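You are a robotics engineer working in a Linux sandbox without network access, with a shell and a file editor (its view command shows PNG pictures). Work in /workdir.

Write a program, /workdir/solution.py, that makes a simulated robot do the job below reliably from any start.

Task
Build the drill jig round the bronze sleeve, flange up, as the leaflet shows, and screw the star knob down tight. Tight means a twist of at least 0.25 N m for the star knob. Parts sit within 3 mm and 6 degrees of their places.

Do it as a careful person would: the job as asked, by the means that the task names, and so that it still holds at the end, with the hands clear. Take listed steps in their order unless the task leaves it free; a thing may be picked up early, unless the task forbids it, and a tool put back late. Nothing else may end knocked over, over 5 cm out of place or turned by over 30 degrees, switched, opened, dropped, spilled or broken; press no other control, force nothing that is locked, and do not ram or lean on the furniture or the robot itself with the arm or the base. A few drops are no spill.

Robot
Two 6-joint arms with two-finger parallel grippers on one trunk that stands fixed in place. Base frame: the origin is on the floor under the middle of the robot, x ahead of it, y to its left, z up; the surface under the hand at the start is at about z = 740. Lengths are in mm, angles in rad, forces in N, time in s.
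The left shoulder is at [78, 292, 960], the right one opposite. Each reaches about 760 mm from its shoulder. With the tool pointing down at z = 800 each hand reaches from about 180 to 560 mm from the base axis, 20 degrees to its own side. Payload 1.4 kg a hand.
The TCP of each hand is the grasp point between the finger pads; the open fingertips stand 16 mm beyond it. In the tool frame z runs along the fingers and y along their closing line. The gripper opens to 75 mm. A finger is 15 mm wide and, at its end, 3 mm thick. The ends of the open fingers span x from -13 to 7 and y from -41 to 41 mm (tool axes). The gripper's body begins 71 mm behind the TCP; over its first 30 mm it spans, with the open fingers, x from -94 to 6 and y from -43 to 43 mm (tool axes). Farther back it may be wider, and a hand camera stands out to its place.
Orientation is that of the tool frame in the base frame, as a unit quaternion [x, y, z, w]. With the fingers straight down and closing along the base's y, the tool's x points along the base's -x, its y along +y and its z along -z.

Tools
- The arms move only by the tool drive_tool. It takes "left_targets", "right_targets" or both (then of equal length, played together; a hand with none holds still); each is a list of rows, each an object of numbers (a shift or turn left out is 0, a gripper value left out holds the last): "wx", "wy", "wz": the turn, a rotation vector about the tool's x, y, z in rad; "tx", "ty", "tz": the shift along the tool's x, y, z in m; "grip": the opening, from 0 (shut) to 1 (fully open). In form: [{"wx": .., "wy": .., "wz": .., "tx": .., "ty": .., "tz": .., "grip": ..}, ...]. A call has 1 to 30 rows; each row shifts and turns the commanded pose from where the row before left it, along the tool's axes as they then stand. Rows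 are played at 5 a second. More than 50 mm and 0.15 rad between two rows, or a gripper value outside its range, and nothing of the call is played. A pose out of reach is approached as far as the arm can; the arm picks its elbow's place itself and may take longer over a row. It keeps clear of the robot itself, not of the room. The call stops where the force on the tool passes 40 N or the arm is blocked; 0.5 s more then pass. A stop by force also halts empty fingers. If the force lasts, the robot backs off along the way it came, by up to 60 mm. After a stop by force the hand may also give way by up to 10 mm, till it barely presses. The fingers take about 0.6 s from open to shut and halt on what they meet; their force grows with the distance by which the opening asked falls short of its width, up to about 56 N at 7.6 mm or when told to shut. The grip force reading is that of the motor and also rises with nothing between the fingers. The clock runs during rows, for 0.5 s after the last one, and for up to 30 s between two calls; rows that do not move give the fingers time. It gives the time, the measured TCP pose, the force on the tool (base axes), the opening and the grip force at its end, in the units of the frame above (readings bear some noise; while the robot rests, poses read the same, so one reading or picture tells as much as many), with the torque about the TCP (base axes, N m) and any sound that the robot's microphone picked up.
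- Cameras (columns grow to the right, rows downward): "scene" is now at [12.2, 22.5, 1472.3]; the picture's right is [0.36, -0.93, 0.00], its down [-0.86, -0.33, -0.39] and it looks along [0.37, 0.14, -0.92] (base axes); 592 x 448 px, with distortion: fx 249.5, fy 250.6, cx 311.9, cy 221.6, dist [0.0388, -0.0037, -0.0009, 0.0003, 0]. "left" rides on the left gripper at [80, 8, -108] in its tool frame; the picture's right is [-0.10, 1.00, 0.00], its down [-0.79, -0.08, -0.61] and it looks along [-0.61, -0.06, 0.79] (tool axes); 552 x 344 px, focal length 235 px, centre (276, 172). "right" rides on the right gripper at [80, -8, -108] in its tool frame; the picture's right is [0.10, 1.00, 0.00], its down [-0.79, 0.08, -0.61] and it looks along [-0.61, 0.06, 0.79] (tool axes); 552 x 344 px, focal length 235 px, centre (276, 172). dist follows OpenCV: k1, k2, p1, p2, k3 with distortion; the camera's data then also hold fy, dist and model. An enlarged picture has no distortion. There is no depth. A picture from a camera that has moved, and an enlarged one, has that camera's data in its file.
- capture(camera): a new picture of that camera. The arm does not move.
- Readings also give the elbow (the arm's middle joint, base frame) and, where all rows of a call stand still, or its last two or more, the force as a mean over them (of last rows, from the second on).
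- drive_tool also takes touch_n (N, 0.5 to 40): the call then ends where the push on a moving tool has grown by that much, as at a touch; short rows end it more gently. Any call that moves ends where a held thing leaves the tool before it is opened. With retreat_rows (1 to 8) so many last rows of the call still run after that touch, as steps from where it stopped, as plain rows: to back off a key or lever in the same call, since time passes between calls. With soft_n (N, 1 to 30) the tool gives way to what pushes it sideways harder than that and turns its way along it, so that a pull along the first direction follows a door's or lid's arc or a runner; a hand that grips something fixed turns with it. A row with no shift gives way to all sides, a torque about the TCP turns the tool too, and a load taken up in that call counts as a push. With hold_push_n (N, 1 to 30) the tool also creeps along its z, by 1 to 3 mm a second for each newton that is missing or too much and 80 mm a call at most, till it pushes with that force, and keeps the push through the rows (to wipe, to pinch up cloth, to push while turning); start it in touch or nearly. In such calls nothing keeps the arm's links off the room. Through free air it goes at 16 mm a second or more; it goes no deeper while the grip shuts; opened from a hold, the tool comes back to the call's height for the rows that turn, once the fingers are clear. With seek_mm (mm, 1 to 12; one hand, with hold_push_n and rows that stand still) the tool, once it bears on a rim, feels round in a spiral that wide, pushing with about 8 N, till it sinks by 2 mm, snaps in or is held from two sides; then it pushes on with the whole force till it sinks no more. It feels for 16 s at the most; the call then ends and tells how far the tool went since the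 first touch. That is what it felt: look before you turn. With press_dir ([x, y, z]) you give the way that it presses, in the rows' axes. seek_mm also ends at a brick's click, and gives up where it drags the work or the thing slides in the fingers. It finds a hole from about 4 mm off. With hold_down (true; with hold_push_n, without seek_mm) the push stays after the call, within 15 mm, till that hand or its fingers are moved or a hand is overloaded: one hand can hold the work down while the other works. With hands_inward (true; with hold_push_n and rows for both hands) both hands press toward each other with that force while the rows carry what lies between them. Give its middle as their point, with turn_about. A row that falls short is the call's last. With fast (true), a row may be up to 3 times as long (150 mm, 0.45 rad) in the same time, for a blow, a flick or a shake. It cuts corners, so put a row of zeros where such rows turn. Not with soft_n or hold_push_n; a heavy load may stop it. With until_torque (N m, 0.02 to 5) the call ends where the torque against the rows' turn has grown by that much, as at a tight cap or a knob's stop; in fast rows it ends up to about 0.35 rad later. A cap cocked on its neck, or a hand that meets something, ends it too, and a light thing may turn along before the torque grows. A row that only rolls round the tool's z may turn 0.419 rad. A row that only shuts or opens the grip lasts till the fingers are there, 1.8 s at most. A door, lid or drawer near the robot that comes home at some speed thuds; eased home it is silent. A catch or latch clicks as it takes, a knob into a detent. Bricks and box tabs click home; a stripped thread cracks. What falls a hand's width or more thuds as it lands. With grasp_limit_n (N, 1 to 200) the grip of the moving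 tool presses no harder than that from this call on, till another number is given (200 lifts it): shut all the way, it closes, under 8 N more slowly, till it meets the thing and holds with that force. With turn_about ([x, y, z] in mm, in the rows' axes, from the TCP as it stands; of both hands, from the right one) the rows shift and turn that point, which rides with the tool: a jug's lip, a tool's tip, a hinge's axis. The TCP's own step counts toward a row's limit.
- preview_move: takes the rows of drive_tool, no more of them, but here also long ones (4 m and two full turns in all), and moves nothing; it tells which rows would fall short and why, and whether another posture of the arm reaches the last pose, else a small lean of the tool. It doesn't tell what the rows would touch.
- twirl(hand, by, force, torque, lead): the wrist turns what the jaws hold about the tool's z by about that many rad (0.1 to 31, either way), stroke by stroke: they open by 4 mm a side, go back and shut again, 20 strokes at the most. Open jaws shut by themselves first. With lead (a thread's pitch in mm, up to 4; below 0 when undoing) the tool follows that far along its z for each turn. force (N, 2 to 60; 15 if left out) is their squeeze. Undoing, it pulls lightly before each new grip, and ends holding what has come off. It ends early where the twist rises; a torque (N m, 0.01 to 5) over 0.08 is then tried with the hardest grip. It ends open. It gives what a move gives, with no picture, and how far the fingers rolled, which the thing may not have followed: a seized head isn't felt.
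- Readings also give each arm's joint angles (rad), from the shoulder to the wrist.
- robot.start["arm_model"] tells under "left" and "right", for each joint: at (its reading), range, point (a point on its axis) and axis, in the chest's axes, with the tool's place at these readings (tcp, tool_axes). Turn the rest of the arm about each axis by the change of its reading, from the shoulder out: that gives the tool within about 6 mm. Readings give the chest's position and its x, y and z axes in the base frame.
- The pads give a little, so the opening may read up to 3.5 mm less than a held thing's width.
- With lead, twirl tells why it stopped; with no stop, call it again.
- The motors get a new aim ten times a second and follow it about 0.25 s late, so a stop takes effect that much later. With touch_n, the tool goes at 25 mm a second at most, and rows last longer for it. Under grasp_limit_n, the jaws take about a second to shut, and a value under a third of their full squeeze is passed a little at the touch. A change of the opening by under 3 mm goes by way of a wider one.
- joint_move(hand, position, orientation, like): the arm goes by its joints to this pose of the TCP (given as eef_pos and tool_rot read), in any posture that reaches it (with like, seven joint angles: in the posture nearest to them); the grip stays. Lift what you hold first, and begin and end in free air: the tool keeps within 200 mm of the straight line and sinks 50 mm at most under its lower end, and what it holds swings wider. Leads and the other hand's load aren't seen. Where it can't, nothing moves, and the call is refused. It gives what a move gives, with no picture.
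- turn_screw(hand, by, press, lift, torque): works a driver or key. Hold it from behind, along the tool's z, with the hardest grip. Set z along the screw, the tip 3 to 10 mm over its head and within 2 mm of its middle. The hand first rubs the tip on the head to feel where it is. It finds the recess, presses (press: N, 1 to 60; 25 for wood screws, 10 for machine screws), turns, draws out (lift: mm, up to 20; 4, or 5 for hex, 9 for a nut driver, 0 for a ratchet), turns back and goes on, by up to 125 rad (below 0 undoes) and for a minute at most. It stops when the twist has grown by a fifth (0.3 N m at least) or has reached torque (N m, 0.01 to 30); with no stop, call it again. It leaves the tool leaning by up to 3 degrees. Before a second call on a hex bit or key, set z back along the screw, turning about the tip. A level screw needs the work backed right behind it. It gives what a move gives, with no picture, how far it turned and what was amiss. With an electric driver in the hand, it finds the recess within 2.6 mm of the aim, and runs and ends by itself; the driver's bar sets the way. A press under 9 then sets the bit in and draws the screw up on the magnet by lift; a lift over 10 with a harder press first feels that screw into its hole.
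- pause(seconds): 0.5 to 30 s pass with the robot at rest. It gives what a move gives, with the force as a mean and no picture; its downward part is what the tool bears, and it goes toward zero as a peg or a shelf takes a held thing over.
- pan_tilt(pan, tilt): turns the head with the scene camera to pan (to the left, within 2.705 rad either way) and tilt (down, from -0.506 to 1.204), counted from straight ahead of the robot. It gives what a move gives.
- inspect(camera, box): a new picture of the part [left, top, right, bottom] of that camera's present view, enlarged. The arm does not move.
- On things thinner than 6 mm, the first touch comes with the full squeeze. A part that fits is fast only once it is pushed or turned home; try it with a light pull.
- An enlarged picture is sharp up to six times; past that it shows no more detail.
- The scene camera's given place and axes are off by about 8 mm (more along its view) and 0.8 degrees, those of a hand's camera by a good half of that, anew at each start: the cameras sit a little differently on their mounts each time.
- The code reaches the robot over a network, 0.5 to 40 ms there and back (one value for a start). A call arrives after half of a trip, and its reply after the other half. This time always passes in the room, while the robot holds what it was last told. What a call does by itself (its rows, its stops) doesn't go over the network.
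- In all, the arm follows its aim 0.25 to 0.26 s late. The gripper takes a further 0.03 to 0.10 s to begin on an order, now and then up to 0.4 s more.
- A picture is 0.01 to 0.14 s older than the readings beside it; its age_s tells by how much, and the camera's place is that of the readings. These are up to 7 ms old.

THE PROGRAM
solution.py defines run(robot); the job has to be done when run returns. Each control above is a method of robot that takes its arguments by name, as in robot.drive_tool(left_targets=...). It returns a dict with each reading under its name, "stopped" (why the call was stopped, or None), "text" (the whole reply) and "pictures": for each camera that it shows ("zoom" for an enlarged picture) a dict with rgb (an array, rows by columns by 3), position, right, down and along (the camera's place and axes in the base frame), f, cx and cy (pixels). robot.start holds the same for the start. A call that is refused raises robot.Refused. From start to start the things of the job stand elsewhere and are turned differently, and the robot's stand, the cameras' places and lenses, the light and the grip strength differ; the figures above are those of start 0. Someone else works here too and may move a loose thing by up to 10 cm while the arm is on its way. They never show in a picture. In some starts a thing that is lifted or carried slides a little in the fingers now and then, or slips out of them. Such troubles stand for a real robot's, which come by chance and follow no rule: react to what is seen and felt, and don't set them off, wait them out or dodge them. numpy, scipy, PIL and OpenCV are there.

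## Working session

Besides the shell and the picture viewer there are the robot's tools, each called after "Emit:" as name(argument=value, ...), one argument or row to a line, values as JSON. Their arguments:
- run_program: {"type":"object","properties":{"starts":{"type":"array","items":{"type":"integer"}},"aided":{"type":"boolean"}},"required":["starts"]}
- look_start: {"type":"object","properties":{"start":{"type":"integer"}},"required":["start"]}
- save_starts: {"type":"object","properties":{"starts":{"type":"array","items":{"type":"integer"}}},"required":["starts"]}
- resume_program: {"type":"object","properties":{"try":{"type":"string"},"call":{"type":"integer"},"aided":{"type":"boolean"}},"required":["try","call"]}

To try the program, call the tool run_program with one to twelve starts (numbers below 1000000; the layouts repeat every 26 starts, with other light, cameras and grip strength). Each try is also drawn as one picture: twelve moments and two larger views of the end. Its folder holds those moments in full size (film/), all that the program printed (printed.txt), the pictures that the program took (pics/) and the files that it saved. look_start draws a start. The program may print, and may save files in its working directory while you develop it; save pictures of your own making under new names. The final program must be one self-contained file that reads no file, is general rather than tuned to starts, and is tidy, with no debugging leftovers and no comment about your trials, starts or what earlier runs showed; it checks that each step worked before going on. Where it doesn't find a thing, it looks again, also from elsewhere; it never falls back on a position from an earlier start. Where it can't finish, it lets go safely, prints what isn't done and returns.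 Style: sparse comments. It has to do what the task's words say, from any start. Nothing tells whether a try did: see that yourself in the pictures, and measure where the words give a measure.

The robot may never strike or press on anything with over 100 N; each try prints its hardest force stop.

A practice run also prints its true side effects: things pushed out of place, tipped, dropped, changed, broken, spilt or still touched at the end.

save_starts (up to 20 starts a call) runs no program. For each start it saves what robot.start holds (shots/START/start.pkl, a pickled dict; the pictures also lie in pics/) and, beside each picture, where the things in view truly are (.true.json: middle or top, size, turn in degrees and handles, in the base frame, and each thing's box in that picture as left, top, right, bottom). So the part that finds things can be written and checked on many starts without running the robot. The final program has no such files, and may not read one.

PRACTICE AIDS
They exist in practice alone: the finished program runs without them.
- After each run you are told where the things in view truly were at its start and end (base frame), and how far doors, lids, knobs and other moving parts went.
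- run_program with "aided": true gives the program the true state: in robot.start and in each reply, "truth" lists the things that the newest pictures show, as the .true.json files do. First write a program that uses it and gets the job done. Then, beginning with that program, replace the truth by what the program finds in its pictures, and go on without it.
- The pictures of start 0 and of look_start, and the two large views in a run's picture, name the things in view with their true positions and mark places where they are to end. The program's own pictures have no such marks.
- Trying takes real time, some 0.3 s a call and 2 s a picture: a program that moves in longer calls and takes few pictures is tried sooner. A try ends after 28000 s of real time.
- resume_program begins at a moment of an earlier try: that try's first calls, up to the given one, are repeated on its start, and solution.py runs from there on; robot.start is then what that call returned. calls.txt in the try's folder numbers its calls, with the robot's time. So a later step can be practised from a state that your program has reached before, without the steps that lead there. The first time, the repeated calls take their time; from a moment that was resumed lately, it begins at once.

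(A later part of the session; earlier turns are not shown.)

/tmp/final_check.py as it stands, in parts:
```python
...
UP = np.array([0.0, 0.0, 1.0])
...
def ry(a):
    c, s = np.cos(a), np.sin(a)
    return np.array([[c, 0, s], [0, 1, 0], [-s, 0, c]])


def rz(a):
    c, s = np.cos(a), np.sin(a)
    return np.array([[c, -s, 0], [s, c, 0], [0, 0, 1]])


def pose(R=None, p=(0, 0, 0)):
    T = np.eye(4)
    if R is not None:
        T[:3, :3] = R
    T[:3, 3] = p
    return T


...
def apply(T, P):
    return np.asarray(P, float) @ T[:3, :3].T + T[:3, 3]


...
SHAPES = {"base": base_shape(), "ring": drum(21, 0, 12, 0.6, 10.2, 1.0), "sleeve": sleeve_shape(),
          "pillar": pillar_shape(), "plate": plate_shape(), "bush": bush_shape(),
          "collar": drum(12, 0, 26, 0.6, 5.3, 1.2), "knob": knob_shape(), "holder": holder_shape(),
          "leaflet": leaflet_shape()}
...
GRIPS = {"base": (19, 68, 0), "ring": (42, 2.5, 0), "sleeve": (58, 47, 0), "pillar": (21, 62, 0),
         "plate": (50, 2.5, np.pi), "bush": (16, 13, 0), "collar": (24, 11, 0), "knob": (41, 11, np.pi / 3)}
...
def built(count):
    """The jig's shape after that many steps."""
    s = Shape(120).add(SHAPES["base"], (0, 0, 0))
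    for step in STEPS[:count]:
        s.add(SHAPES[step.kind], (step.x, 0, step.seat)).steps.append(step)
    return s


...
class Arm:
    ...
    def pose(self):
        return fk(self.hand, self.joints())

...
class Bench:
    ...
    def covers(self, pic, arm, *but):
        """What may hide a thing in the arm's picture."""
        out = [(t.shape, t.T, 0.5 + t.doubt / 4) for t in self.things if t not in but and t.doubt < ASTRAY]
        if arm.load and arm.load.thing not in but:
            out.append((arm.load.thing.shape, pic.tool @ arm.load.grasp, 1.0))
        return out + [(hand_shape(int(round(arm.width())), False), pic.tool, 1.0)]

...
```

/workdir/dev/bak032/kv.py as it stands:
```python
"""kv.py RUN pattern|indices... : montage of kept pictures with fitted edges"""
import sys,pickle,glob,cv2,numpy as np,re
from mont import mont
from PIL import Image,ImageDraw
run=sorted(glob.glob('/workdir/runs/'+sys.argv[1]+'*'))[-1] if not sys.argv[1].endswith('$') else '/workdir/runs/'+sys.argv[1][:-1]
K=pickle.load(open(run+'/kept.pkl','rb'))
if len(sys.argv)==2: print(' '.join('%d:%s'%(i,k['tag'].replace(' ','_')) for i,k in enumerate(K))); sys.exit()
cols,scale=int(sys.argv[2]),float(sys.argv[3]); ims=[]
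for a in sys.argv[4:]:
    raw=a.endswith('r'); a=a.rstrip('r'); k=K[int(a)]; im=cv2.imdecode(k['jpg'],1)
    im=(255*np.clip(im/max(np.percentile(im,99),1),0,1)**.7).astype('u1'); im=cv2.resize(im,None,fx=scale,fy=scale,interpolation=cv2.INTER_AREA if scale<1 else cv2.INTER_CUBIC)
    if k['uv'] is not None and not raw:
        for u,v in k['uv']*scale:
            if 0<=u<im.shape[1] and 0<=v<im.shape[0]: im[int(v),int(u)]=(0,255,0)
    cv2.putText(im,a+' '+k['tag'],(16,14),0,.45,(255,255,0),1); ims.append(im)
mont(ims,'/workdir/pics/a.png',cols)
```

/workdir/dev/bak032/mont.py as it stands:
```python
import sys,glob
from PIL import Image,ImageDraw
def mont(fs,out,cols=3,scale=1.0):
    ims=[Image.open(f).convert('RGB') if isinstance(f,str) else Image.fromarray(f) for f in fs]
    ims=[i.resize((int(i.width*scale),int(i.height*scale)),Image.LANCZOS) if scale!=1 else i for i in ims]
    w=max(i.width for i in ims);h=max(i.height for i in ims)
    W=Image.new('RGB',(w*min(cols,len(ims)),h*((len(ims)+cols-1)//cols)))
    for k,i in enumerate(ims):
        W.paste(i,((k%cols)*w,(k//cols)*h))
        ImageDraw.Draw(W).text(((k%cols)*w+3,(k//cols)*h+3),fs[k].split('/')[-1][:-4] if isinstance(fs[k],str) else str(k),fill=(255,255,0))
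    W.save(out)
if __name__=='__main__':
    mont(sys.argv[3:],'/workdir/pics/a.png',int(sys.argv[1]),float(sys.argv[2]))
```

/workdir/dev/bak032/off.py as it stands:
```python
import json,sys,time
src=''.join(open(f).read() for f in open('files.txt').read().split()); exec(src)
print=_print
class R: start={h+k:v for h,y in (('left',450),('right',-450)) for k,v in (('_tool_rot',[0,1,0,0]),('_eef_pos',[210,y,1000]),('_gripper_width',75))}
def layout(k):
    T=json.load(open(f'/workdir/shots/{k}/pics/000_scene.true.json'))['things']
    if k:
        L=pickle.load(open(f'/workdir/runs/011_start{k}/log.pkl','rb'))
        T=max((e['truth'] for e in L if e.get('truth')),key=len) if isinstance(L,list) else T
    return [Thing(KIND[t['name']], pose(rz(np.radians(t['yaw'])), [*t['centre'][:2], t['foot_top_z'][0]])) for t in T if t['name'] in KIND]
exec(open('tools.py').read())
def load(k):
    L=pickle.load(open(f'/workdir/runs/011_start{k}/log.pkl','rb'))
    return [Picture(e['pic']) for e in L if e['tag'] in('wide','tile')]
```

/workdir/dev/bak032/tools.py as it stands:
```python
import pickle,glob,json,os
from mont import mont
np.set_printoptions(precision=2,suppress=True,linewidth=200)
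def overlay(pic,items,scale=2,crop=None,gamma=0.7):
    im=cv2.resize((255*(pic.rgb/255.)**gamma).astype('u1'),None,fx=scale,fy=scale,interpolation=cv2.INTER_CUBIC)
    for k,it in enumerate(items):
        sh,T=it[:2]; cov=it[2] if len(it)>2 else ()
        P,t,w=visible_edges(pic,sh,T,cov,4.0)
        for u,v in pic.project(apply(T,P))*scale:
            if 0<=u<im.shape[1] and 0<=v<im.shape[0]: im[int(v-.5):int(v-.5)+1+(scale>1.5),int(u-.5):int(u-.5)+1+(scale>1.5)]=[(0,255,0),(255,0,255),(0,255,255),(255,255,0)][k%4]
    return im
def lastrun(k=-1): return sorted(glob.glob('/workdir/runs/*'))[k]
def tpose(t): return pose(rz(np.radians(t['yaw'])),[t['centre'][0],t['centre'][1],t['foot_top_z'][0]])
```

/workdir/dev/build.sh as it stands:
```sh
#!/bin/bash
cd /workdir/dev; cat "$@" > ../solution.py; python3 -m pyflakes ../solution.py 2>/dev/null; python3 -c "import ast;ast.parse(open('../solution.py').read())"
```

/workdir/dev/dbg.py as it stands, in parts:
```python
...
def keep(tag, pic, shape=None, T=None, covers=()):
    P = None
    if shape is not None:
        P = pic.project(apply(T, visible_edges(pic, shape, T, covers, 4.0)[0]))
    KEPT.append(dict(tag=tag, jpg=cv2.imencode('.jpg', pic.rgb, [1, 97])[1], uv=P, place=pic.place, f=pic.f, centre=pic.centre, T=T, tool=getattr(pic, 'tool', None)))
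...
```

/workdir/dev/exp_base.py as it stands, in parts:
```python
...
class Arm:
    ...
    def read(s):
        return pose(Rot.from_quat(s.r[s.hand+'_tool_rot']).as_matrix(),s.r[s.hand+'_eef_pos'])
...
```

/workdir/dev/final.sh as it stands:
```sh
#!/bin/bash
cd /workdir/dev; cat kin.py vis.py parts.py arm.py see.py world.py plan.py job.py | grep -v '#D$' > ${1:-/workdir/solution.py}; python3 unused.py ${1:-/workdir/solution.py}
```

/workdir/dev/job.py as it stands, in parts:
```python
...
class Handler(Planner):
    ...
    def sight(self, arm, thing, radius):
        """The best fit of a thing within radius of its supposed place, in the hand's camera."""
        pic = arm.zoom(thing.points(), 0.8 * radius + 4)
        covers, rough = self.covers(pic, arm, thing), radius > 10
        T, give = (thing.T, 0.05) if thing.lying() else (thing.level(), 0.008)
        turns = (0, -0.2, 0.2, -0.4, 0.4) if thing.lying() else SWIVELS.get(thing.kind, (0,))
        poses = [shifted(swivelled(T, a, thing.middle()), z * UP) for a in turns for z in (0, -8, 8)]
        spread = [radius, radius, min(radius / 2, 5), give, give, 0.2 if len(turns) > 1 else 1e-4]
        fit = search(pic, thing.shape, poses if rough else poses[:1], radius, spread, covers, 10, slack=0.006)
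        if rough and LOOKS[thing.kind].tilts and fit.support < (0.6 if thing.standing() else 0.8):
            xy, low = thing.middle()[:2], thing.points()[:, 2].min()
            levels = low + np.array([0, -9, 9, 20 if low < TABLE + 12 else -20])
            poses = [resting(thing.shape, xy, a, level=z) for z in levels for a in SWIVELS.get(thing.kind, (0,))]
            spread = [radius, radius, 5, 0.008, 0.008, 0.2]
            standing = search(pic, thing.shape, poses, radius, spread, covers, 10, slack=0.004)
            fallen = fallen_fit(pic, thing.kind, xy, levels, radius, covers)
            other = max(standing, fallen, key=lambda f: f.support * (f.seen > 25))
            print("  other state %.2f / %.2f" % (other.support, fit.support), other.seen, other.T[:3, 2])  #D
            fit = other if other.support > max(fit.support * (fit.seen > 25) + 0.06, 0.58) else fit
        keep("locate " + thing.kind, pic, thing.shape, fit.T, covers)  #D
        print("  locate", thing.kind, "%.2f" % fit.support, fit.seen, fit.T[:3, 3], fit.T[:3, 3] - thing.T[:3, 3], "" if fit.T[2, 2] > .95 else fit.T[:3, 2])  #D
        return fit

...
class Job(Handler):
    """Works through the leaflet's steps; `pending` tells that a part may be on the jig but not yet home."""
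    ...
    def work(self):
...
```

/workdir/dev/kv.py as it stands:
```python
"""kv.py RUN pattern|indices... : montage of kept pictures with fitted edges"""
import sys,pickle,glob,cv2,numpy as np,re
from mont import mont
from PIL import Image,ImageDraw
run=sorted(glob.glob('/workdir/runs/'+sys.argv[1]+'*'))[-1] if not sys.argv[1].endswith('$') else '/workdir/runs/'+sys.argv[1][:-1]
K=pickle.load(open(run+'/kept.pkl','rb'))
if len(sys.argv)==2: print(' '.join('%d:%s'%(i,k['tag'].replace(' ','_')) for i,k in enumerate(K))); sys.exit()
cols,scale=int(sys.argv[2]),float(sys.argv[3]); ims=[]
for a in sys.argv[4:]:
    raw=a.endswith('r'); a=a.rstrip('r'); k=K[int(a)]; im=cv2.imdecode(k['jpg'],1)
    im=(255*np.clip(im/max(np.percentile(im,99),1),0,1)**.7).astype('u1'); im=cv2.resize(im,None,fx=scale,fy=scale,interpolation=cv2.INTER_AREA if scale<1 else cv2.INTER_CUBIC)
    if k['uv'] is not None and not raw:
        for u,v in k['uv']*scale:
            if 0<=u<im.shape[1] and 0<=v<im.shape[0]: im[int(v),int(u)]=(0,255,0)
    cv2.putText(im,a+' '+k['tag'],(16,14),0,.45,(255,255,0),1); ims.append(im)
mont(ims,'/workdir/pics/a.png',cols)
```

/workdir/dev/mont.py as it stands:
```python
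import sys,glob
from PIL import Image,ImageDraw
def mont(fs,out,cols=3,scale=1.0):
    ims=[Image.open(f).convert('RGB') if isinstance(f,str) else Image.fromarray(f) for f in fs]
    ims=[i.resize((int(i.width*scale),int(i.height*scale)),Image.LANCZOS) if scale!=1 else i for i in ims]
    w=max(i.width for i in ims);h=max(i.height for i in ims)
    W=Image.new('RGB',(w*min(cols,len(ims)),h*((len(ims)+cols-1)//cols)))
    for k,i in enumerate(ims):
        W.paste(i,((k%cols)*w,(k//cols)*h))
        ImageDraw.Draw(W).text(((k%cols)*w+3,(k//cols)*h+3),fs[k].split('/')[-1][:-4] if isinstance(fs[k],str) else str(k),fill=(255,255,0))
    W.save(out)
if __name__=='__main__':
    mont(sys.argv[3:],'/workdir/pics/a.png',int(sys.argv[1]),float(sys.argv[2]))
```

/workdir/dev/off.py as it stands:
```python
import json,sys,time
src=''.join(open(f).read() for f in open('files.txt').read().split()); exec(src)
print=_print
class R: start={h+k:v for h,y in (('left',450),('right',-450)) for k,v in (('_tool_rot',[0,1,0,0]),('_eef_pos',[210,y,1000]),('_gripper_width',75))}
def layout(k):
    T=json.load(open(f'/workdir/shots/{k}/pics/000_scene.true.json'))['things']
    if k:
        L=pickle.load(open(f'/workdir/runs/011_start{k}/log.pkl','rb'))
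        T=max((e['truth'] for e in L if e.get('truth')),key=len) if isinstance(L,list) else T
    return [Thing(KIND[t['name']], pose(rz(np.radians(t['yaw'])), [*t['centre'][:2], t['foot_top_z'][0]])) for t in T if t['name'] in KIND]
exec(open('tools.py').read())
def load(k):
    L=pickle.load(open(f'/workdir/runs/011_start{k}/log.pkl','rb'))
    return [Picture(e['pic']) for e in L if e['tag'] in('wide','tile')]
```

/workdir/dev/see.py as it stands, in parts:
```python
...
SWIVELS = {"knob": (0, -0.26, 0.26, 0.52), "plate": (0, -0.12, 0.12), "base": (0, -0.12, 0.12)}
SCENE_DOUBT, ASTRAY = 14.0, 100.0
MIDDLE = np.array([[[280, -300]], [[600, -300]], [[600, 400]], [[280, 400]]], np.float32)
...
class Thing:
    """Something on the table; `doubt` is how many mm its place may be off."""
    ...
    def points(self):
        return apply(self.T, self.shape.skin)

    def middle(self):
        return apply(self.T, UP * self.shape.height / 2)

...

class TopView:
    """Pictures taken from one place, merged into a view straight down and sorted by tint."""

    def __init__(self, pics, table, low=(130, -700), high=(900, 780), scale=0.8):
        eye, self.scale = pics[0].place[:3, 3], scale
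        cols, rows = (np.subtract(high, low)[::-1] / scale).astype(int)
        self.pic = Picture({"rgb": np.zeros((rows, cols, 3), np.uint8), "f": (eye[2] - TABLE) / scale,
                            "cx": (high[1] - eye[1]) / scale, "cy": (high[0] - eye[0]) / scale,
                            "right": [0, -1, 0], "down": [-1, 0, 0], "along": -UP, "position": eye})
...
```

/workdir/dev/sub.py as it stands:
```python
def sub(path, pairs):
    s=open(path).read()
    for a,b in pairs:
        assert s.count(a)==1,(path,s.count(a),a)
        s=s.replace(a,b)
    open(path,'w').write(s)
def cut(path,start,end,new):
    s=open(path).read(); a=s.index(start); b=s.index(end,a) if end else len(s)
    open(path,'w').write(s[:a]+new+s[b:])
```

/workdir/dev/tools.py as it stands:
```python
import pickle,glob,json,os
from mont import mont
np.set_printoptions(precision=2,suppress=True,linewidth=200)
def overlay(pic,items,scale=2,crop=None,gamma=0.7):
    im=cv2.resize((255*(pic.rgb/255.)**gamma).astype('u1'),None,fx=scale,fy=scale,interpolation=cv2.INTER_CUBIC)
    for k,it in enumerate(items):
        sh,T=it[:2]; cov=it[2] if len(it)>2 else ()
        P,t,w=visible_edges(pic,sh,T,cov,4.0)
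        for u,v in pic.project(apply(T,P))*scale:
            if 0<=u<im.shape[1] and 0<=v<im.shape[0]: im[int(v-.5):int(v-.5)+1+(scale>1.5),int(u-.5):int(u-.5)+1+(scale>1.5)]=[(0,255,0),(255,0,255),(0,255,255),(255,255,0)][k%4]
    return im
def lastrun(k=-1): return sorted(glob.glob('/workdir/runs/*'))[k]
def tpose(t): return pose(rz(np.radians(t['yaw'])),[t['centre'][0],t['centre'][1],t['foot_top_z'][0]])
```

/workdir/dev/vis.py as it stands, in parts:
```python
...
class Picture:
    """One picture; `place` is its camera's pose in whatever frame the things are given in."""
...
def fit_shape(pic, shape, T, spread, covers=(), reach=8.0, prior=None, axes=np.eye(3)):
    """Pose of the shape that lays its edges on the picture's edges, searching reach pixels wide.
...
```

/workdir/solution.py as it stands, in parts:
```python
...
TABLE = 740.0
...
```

View /workdir/pics/a.png

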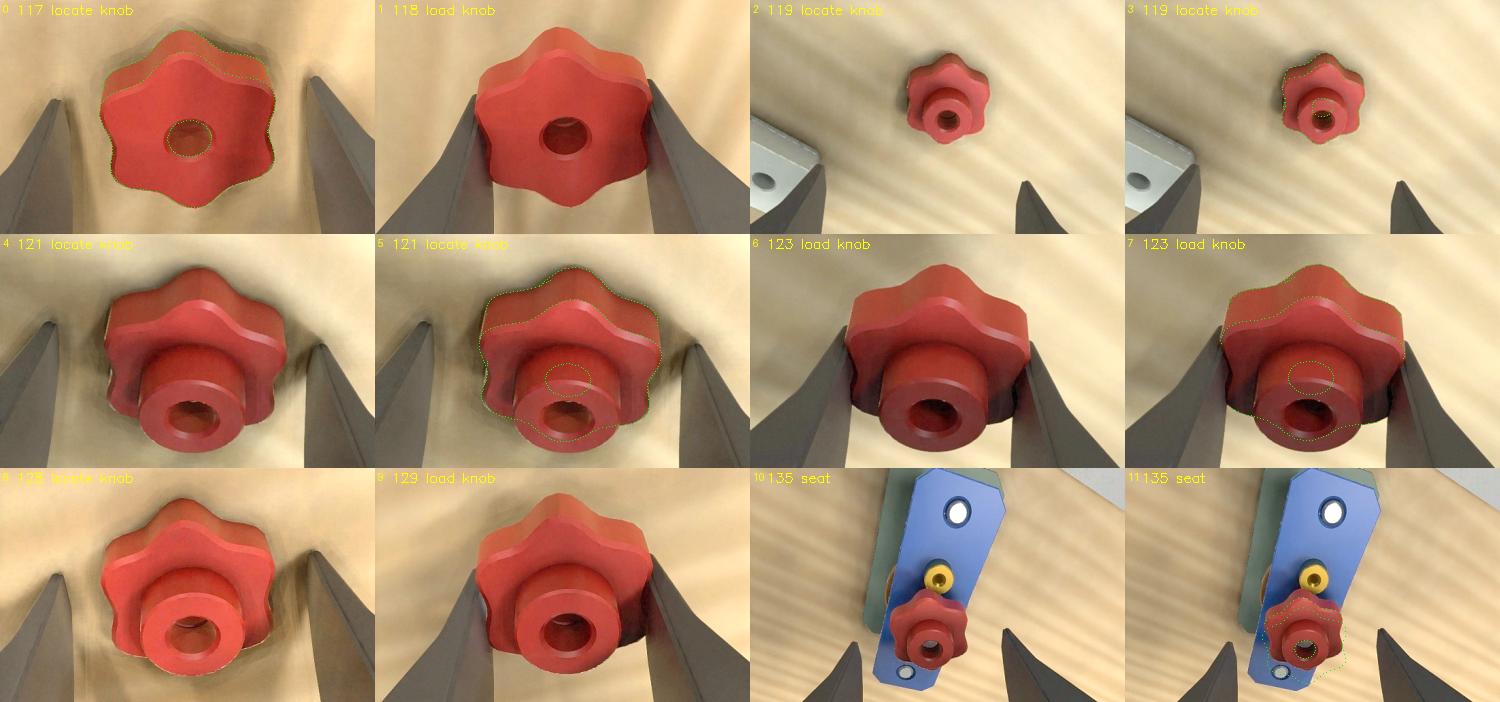

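```bash
cd /workdir/dev; sed -n '/^def fit_shape/,$p' vis.py; grep -l -- "-1\.  *\]$\|-0\.99\]$" ../runs/*/log.txt; cat > flip.py <<'E'
exec(open('off.py').read())
import glob
HEADS={'knob':19.05,'bush':17.5,'sleeve':55.5}
for run in sys.argv[1:]:
    K=pickle.load(open(run+'/kept.pkl','rb')); out=[]
    for i,k in enumerate(K):
        kind=k['tag'].split()[-1]
        if not k['tag'].startswith('locate') or kind not in HEADS or abs(k['T'][2,2])<.95: continue
        P=k['place']; pic=Picture(dict(rgb=cv2.imdecode(k['jpg'],1),f=k['f'],cx=k['centre'][0],cy=k['centre'][1],right=P[:3,0],down=P[:3,1],along=P[:3,2],position=P[:3,3])) 
        pic.rgb=cv2.imdecode(k['jpg'],1)
        sp=[2,2,2,.008,.008,.1 if kind=='knob' else 1e-4]
        a=fit_shape(pic,SHAPES[kind],k['T'],sp,[],6); b=fit_shape(pic,SHAPES[kind],a.T@pose(ry(np.pi),2*HEADS[kind]*UP),sp,[],6)
        out.append('%s%s:%d/%d'%(kind[0],'' if k['T'][2,2]>0 else '^',100*a.support,100*b.support))
    print(run[8:],' '.join(out),flush=True)
E
python3 flip.py ../runs/042_start3{05,06,07,08,10,11} > /tmp/f1 & python3 flip.py ../runs/042_start3{12,13,14,15,16,17} > /tmp/f2; wait; cat /tmp/f1 /tmp/f2
```

```text
def fit_shape(pic, shape, T, spread, covers=(), reach=8.0, prior=None, axes=np.eye(3)):
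    """Pose of the shape that lays its edges on the picture's edges, searching reach pixels wide.

    spread: how far (mm, rad) it is expected from prior along and about axes."""
    prior = T if prior is None else prior
    pivot = np.array([0, 0, shape.height / 2])
    A = np.kron(np.eye(2), axes.T @ T[:3, :3]) / np.asarray(spread, float)[:, None]
    stiff = A.T @ A
    widths = [w for w in (reach, reach / 1.6, reach / 2.5, reach / 4, reach / 6) if w > 2.6] + [2.5, 2.0]
    for width in widths:
        blur = 2.5 if width > 12 else 1.5 if width > 5 else 0.8
        P, tangent, weight = visible_edges(pic, shape, T, covers, 4.0)
        uv, normal = image_normals(pic, T, P, tangent)
        ok = pic.inside(uv, 3)
        if ok.sum() < 3:
            return Fit(T, 0.0, 0, None)
        P, uv, normal, weight = P[ok], uv[ok], normal[ok], weight[ok]
        J = np.stack([((pic.project(apply(nudge(T, e, pivot), P)) - uv) * normal).sum(1) / 1e-3
                      for e in 1e-3 * np.eye(6)], 1)
        offset, strength = edge_peaks(pic, uv, normal, width, blur)
        D = inv(prior) @ T
        off_prior = np.r_[apply(D, pivot) - pivot, rotvec(D[:3, :3])]
        x = np.zeros(6)
        for sigma in np.geomspace(width / 2, max(width / 5, 0.5), 5):
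            miss = offset - (J @ x)[:, None]
            like = strength * np.exp(-0.5 * (miss / sigma) ** 2)
            share = like / (like.sum(1, keepdims=True) + 0.25) * weight[:, None] / (8 * sigma ** 2)
            H = J.T @ (J * share.sum(1)[:, None]) + stiff
            x = np.linalg.solve(H, J.T @ (share * offset).sum(1) - stiff @ off_prior)
        T = nudge(T, x, pivot)
    hit = (strength * np.exp(-0.5 * ((offset - (J @ x)[:, None]) / 0.9) ** 2)).max(1)
    return Fit(T, float(hit @ weight / weight.sum()), len(weight), np.linalg.inv(H))


def edge_score(pic, uv, normal, blur):
    """How strong the colour step across each point is, 0 to 1."""
    m = pic.sample(pic.steps(blur), uv)
    across = m[..., 0] * normal[:, 0] ** 2 + m[..., 1] * normal[:, 0] * normal[:, 1] + m[..., 2] * normal[:, 1] ** 2
    along = m[..., 0] + m[..., 2] - across
    return np.maximum(across - 2 * along, 0) / (across + EDGE_STEP ** 2) * pic.inside(uv)


def scan(pic, shape, poses, radius, covers=(), keep=3):
    """Slide the shape level from each pose, up to radius; the places where its edges match best."""
    hits = []
    for T in poses:
        P, tangent, weight = visible_edges(pic, shape, T, covers, 3.0)
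        if len(P) < 8:
            continue
        pick = np.linspace(0, len(P) - 1, min(len(P), 120)).astype(int)
        P, weight = P[pick], weight[pick]
        normal = image_normals(pic, T, P, tangent[pick])[1]
        W = apply(T, P)
        mm_per_px = np.linalg.norm(W.mean(0) - pic.place[:3, 3]) / pic.f
        extent = np.ptp(pic.project(W), axis=0).max()
        blur = 2.5 if extent > 90 else 1.5 if extent > 35 else 0.8
        step = max(1.2 * blur * mm_per_px, radius / 45)
        g = np.arange(-int(radius / step), int(radius / step) + 1) * step
        shifts = np.stack([*np.meshgrid(g, g, indexing="ij"), np.zeros((len(g),) * 2)], -1)
        score = np.float32(edge_score(pic, pic.project(W + shifts[:, :, None]), normal, blur) @ weight / weight.sum())
        tops = np.argwhere(score >= cv2.dilate(score, np.ones((5, 5), np.uint8)))
        for i, j in tops[np.argsort(-score[tuple(tops.T)])[:keep]]:
            hits.append((score[i, j], pose(T[:3, :3], T[:3, 3] + shifts[i, j])))
    return sorted(hits, key=lambda h: -h[0])[:keep]


def search(pic, shape, poses, radius, spread, covers=(), reach=8.0, keep=3, slack=0.0):
    """The best fit from the first pose and from the best places within radius of all.

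    slack: what each mm costs that its lowest point ends above or below that of the first pose."""
    starts = poses[:1] + [T for _, T in scan(pic, shape, poses, radius, covers, keep)]
    level = apply(poses[0], shape.skin)[:, 2].min()
    return max((fit_shape(pic, shape, T, spread, covers, reach) for T in starts),
               key=lambda f: f.support - slack * abs(apply(f.T, shape.skin)[:, 2].min() - level))
../runs/026_start7/log.txt
../runs/026_start9/log.txt
../runs/027_start29/log.txt
../runs/027_start35/log.txt
../runs/027_start38/log.txt
../runs/031_start13/log.txt
../runs/031_start16/log.txt
../runs/031_start18/log.txt
../runs/031_start20/log.txt
../runs/032_start17/log.txt
../runs/032_start19/log.txt
../runs/032_start23/log.txt
../runs/037_start275/log.txt
../runs/037_start276/log.txt
../runs/037_start277/log.txt
../runs/037_start278/log.txt
../runs/037_start280/log.txt
../runs/038_start285/log.txt
../runs/040_start276/log.txt
../runs/042_start306/log.txt
042_start305 s:78/46 s:72/62 s:74/69 b:78/54 b:76/55 b:75/54 b:75/52 b:84/66 b:81/59 b:75/54 b:81/54 b:73/53 b:76/61 k:88/53 k:81/54 k:80/56 k:76/53 k:86/51 k:76/52 k:76/53
042_start306 s:73/40 s:68/57 s:70/64 b:87/71 b:76/54 b:76/55 b:64/45 b:67/54 b:64/63 b:63/59 b:65/47 b:69/54 b:67/52 b:68/51 k:87/50 k:79/53 k:80/54
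042_start307 s:81/59 s:77/74 s:78/77 s:79/79 b:78/64 b:77/57 b:84/62 b:81/67 b:80/60 b:83/63 k:88/50 k:82/55 k:79/53
042_start308 s:75/43 s:71/62 s:73/67 s:71/60 s:76/44 s:70/59 s:71/65 b:74/54 b:81/61 b:82/61 b:78/60 b:64/62 b:59/64 b:64/64 b:64/65 b:70/52 b:77/61 b:77/57 b:83/59 b:84/61 k:86/50 k:80/54 k:77/56 k:81/55 k:85/50 k:75/52 k:76/51
042_start310 s:78/44 s:77/69 s:77/71 s:78/71 b:83/67 b:75/54 b:78/54 b:79/58 b:73/55 b:78/58 b:80/57 b:73/57 b:77/54 b:79/57 k:85/52 k:76/56 k:75/56
042_start311 s:76/52 s:74/72 s:76/77 b:86/67 b:80/58 b:83/59 b:87/71 b:77/55 b:74/52 k:83/50 k:54/45 k:54/48 k:56/47 k:57/40 k:85/54 k:83/58 k:83/59
042_start312 s:75/43 s:74/64 s:74/69 b:76/57 b:80/63 b:81/61 b:81/60 b:82/62 b:79/59 b:81/58 k:85/55 k:78/56 k:71/56 k:72/53 k:88/51 k:73/53 k:76/56 k:77/77 k:63/72 k:62/73 k:60/73 k:62/71 k:72/80 k:74/75 k:69/76
042_start313 s:76/43 s:73/62 s:74/69 b:73/57 b:79/62 b:85/67 b:66/50 b:76/54 b:79/60 b:80/58 b:80/58 b:65/51 b:75/55 b:80/59 b:76/54 k:86/50 k:77/54 k:79/53
042_start314 s:82/66 s:77/74 s:78/79 b:72/66 b:79/60 b:84/64 b:74/55 b:81/60 b:82/62 k:88/50 k:80/56 k:76/55
042_start315 s:75/43 s:72/66 s:74/70 b:75/55 b:78/60 b:76/56 b:75/50 b:65/54 b:71/62 b:72/62 k:87/49 k:78/52 k:79/52
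042_start316 s:75/43 s:76/69 s:77/73 b:75/53 b:75/58 b:76/58 b:75/52 b:65/46 b:71/51 b:70/47 b:72/52 b:74/55 b:77/57 b:79/60 k:89/53 k:80/54 k:77/57 k:78/53 k:86/53 k:75/53 k:77/52 k:78/53
042_start317 s:69/40 s:69/60 s:70/65 s:71/63 s:69/45 s:69/61 s:70/67 b:68/47 b:68/48 b:70/52 b:69/51 b:77/63 b:70/49 b:72/54 k:83/49 k:81/52 k:81/52
```

```bash
cd /workdir/dev; python3 - <<'E'
from sub import *
sub('see.py',[('''SCENE_DOUBT, ASTRAY''','''# A head looks much the same either way up. Per kind: the height of its middle, the bonus of a fit that has it below.
HEADS = {"knob": (19.0, 0.08), "bush": (17.5, -0.08)}
SCENE_DOUBT, ASTRAY''')])
sub('job.py',[('''        covers, rough = self.covers(pic, arm, thing), radius > 10
''','''        covers, rough = self.covers(pic, arm, thing), radius > 10
        xy, low = thing.middle()[:2], thing.points()[:, 2].min()
'''),
('''            xy, low = thing.middle()[:2], thing.points()[:, 2].min()
            levels''','''            levels'''),
('''        keep("locate " + thing.kind''','''        if rough and thing.kind in HEADS and abs(fit.T[2, 2]) > 0.95:
            fit = either_way_up(pic, thing.kind, fit, low, covers)
        keep("locate " + thing.kind''')])
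sub('see.py',[('''class TopView:''','''def either_way_up(pic, kind, fit, level, covers):
    """That fit or the one with the part turned over about its head, whichever suits picture and level better."""
    shape, (middle, bonus) = SHAPES[kind], HEADS[kind]
    other = fit_shape(pic, shape, fit.T @ pose(ry(np.pi), 2 * middle * UP), [2, 2, 2, 0.008, 0.008, 0.1], covers, 6)

    def merit(f):
        return f.support + bonus * (f.T[2, 2] < 0) - 0.008 * abs(apply(f.T, shape.skin)[:, 2].min() - level)

    return max(fit, other, key=merit)


class TopView:''')])
E
awk '$2>1140 && $2<1160' ../runs/042_start312/calls.txt | head -8
cat > res312.py <<'E'

def run(robot):
    j=Job(robot); j.done=8; j.jig=Thing('base',pose(rz(np.radians(8)),[319,145,740]),built(8)); j.jig.width,tips,j.jig.period=GRIPS['plate']; j.jig.tips=94+tips
    j.things=[j.jig]
    j.work()
E
./build.sh $(cat files.txt) res312.py
```

```text
544 1140.9 s drive_tool
545 1143.5 s drive_tool
546 1145.2 s drive_tool
547 1145.2 s inspect
548 1147.8 s drive_tool
549 1149.3 s drive_tool
550 1154.7 s drive_tool
551 1155.7 s pan_tilt
```

Emit:
resume_program(
  try="042_start312",
  call=550,
)

```text
start 312: the program ran to its end; ended at 1938 s after 320 calls; force stops 0; side effects: none; picture: runs/043_start312/film.png
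truly, at the start (base frame, mm): jig base middle [319.0, 145.0, 814.0], turned -171.0 degrees; rest ring middle [464.0, 63.0, 746.0], turned 159.0 degrees; bronze sleeve middle [504.0, 238.0, 771.0], turned -69.0 degrees; guide pillar middle [529.0, -174.0, 796.0], turned -92.0 degrees; drill bush middle [327.0, -195.0, 752.0], turned -138.0 degrees; guide pillar middle [526.0, -230.0, 796.0], turned -92.0 degrees; drill bush middle [402.0, 7.0, 752.0], turned 160.0 degrees; bush plate middle [433.0, 356.0, 746.0], turned -41.0 degrees; clamping collar middle [368.0, -50.0, 753.0], turned -83.0 degrees; star knob middle [600.0, -243.0, 753.0], turned 175.0 degrees; pillar holder middle [525.0, -258.0, 750.0], turned -92.0 degrees
truly, at the end (base frame, mm): jig base middle [319.0, 145.0, 814.0], turned -172.0 degrees; rest ring middle [319.0, 145.0, 766.0], turned 27.0 degrees; bronze sleeve middle [319.0, 145.0, 803.0], turned -92.0 degrees; guide pillar middle [375.0, 153.0, 796.0], turned 9.0 degrees; drill bush middle [296.0, 141.0, 847.0], turned 19.0 degrees; guide pillar middle [264.0, 136.0, 796.0], turned -7.0 degrees; drill bush middle [342.0, 148.0, 847.0], turned -177.0 degrees; bush plate middle [319.0, 144.0, 840.0], turned 9.0 degrees; clamping collar middle [319.0, 145.0, 859.0], turned -46.0 degrees; star knob middle [319.0, 145.0, 885.0], turned 40.0 degrees
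Done: the jig is built and the knob is tight.
```

```bash
cd /workdir/dev; grep -v "^cal\|turn False\|  jig" ../runs/043_start312/log.txt | cut -c1-170; python3 kv.py '043_start312$' | tr ' ' '\n' | grep knob | tr '\n' ' '
```

```text
STOCK [('leaflet', 704, -8), ('base', 329, 134), ('holder', 532, -268), ('knob', 430, -119)] missing []
fingers right 0.96 [ 0.28 -5.53  7.77]
  locate knob 0.81 154 [ 427.42 -126.27  762.15] [-2.89 -7.61 22.14] [ 0.  0. -1.]
knob right cost 4.0 [-130.    0.] (array([ 420., -137.]), array([-0., -1.,  0.])) t 1211.0
  locate knob 0.61 330 [ 426.71 -124.99  762.93] [-0.7   1.28  0.78] [ 0.01 -0.   -1.  ]
  locate knob 0.59 405 [ 426.7  -124.4   763.01] [-0.01  0.59  0.08] [ 0.01 -0.   -1.  ]
  locate knob 0.61 388 [ 426.35 -124.17  763.31] [-0.36  0.23  0.29] [ 0.01 -0.   -1.  ]
  at grasp [ 0.04 -0.24 -0.01]
  width 39.8 55.6
  load 0.60 322 [ 2.39 -0.05 -0.72] [ 0.24 -1.15 -0.26] 39.8
  load 0.56 319 [-1.64  0.1   0.35] [-0.06 -0.75 -0.16] 39.8
  down 12 8.536766945888644
  down 3 -0.18473450122780832
  down -5 -0.21342151641897544
  other state 0.58 / 0.58 229 [-0.01 -1.   -0.01]
  locate knob 0.58 230 [ 408.66 -137.67  766.57] [-11.53  -0.11   5.95] [-0.01 -1.   -0.02]
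  locate knob 0.84 197 [ 408.96 -138.37  756.47] [  0.3  -0.7 -10.1] [-0.01 -1.    0.  ]
knob right cost 5.7 [-34. 180.] (array([345., -25.]), array([0., 0., 1.])) t 1297.6
  locate knob 0.73 258 [ 408.71 -138.45  757.47] [-0.25 -0.08  1.  ] [-0.01 -1.    0.  ]
  locate knob 0.71 270 [ 408.42 -138.13  757.04] [-0.3   0.32 -0.43] [-0.01 -1.    0.01]
  locate knob 0.72 266 [ 408.08 -137.87  757.38] [-0.34  0.26  0.33] [-0.02 -1.   -0.  ]
  at grasp [0.42 0.05 0.02]
  width 44.5 56.1
  load 0.68 260 [-8.18  5.21  0.16] [6.76 9.76 3.25] 43.9
  load 0.73 263 [ 0.01 -0.41 -0.18] [-1.11 -0.35  0.14] 43.9
  down 12 11.578010984742264
  down 3 3.736514692951232
  down -5 -0.4460817967424191
  down -13 -1.5274202148762015
  locate knob 0.83 256 [348.3  -22.59 740.1 ] [-0.35 -0.69  0.51] 
fingers left 0.96 [0.01 5.39 5.61]
  locate knob 0.90 113 [346.   -12.25 742.56] [-2.29 10.34  2.46] 
knob left cost 0.2 [0. 0.] False t 1420.8
  locate knob 0.80 264 [344.87 -12.35 743.96] [-1.14 -0.09  1.4 ] 
  locate knob 0.81 278 [345.54 -11.89 743.63] [ 0.68  0.46 -0.33] 
  at grasp [-0.51 -0.27  0.43]
  width 40.2 56.1
  load 0.82 231 [ 0.51 -0.14 -0.45] [-0.51 -1.11 -0.49] 40.2
  load 0.81 231 [-0.18 -0.06  0.27] [-0.06  0.04 -0.08] 40.2
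  part at [  6.04 -11.32 168.06] [-0.26 -0.32  0.44]
  part at [  0.2   -0.99 152.52] [-0.45 -0.1  -0.16]
  part at [  0.45   1.01 152.58] [0.09 0.   0.24]
  part at [  0.22  -0.18 153.08] [-0.01 -0.15 -0.06]
  pushed [ 0.94  0.4  -8.68] [-0.1, 0.7, 2.3] [0.02 0.  ]
  strokes -2.6999999999999997 0.0 1.3199999999999998
  seen 0.88 105 [0.7  0.09 8.53] 2
  seen 0.89 105 [0.59 0.09 7.7 ] 2
  seen 0.90 104 [0.61 0.15 6.81] 2
  seen 0.88 105 [0.6  0.08 6.23] 2
  seen 0.88 106 [0.49 0.09 5.32] 2
  seen 0.89 105 [0.58 0.2  4.54] 2
  seen 0.87 105 [0.55 0.16 3.76] 2
  seen 0.89 105 [0.62 0.14 3.06] 2
  seen 0.87 105 [0.56 0.12 2.32] 2
  seen 0.89 105 [0.46 0.11 1.58] 2
  seen 0.89 107 [0.5  0.11 0.79] 2
  seen 0.89 105 [0.49 0.17 0.08] 2
STOP 1915.1 stopped in row 12 (left hand): the torque grew by the amount asked; the commanded pose is now the measured one []
  turn True 0.00 -0.135 [  0.1    0.62 132.48] [0.11, 0.2, -0.05] 40.0
  turn True 0.44 -0.161 [ -0.01   0.51 132.29] [0.28, 0.15, 0.2] 40.0
STOP 1919.3 stopped in row 6 (left hand): the torque grew by the amount asked; the commanded pose is now the measured one []
  turn True -0.00 -0.379 [  0.08   0.74 132.56] [-0.25, -0.04, -0.08] 40.0
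  turn True 0.55 -0.391 [  0.24   0.38 132.67] [-0.42, -0.14, 0.41] 40.0
  turn True 0.72 -0.435 [  0.32   0.45 132.68] [-0.13, 0.09, 0.48] 40.0
  turn True 0.81 -0.478 [  0.1    0.42 132.8 ] [-0.42, -0.12, 0.53] 40.0
  turn True 0.88 -0.514 [  0.31   0.52 132.8 ] [-0.18, 0.17, 0.57] 40.0
  seen 0.91 105 [ 0.02  0.67 -0.45] 2
Done: the jig is built and the knob is tight.
6:locate_knob 7:locate_knob 8:locate_knob 9:locate_knob 10:load_knob 11:load_knob 12:locate_knob 13:locate_knob 14:locate_knob 15:locate_knob 16:locate_knob 17:load_knob 18:load_knob 19:locate_knob 26:locate_knob 27:locate_knob 28:locate_knob 29:load_knob 30:load_knob 
```

```bash
cd /workdir/dev; cat > flip2.py <<'E'
exec(open('off.py').read())
n=0; bad=[]
for run in sys.argv[1:]:
    K=pickle.load(open(run+'/kept.pkl','rb'))
    for i,k in enumerate(K):
        kind=k['tag'].split()[-1]
        if not k['tag'].startswith('locate') or kind not in HEADS or k['T'][2,2]<.95: continue
        P=k['place']; pic=Picture(dict(rgb=cv2.imdecode(k['jpg'],1),f=k['f'],cx=k['centre'][0],cy=k['centre'][1],right=P[:3,0],down=P[:3,1],along=P[:3,2],position=P[:3,3]))
        a=fit_shape(pic,SHAPES[kind],k['T'],[2,2,2,.008,.008,.1],[],6); n+=1
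        if either_way_up(pic,kind,a,TABLE,[]).T[2,2]<0: bad.append((run[8:],i,kind,round(a.support,2),round(a.T[2,3]),a.seen))
print(n,bad)
E
python3 flip2.py ../runs/042_start* > /tmp/f1 & python3 flip2.py ../runs/038_start* ../runs/040_start{302,276,328} > /tmp/f2; wait; cat /tmp/f1 /tmp/f2
for f in ../runs/042_start*/log.txt; do grep "turn True" $f | tail -1 | awk '{printf "%s ", $(NF-1)}'; done; echo
./final.sh; cp ../solution.py final044.py; python3 -m pyflakes ../solution.py; grep -n "open(\|pickle\|#D\|imwrite\|keep(\|trace(" ../solution.py; grep -n "print(" ../solution.py; cd ..; python3 -c "import solution; print('ok')"; rm -rf __pycache__
```

```text
172 [('042_start312', 119, 'knob', 0.77, 724, 107), ('042_start312', 120, 'knob', 0.64, 726, 282), ('042_start312', 121, 'knob', 0.62, 726, 294), ('042_start312', 122, 'knob', 0.61, 725, 293), ('042_start312', 125, 'knob', 0.62, 727, 265), ('042_start312', 126, 'knob', 0.72, 731, 113), ('042_start312', 127, 'knob', 0.75, 733, 264), ('042_start312', 128, 'knob', 0.7, 732, 278)]
217 []
0.61] 0.59] 0.64] 0.57] 0.75] 0.63] 0.6] 0.59] 0.57] 0.59] 0.57] 
unused def run
lines 2339 long []
2314:            print(f"Setback: {trouble}")
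2333:            print("Not done, still to be fitted:", ", ".join(step.kind for step in STEPS[self.done:]))
2335:            print("Done: the jig is built and the knob is tight.")
ok
python3.13: No module named pyflakes
```

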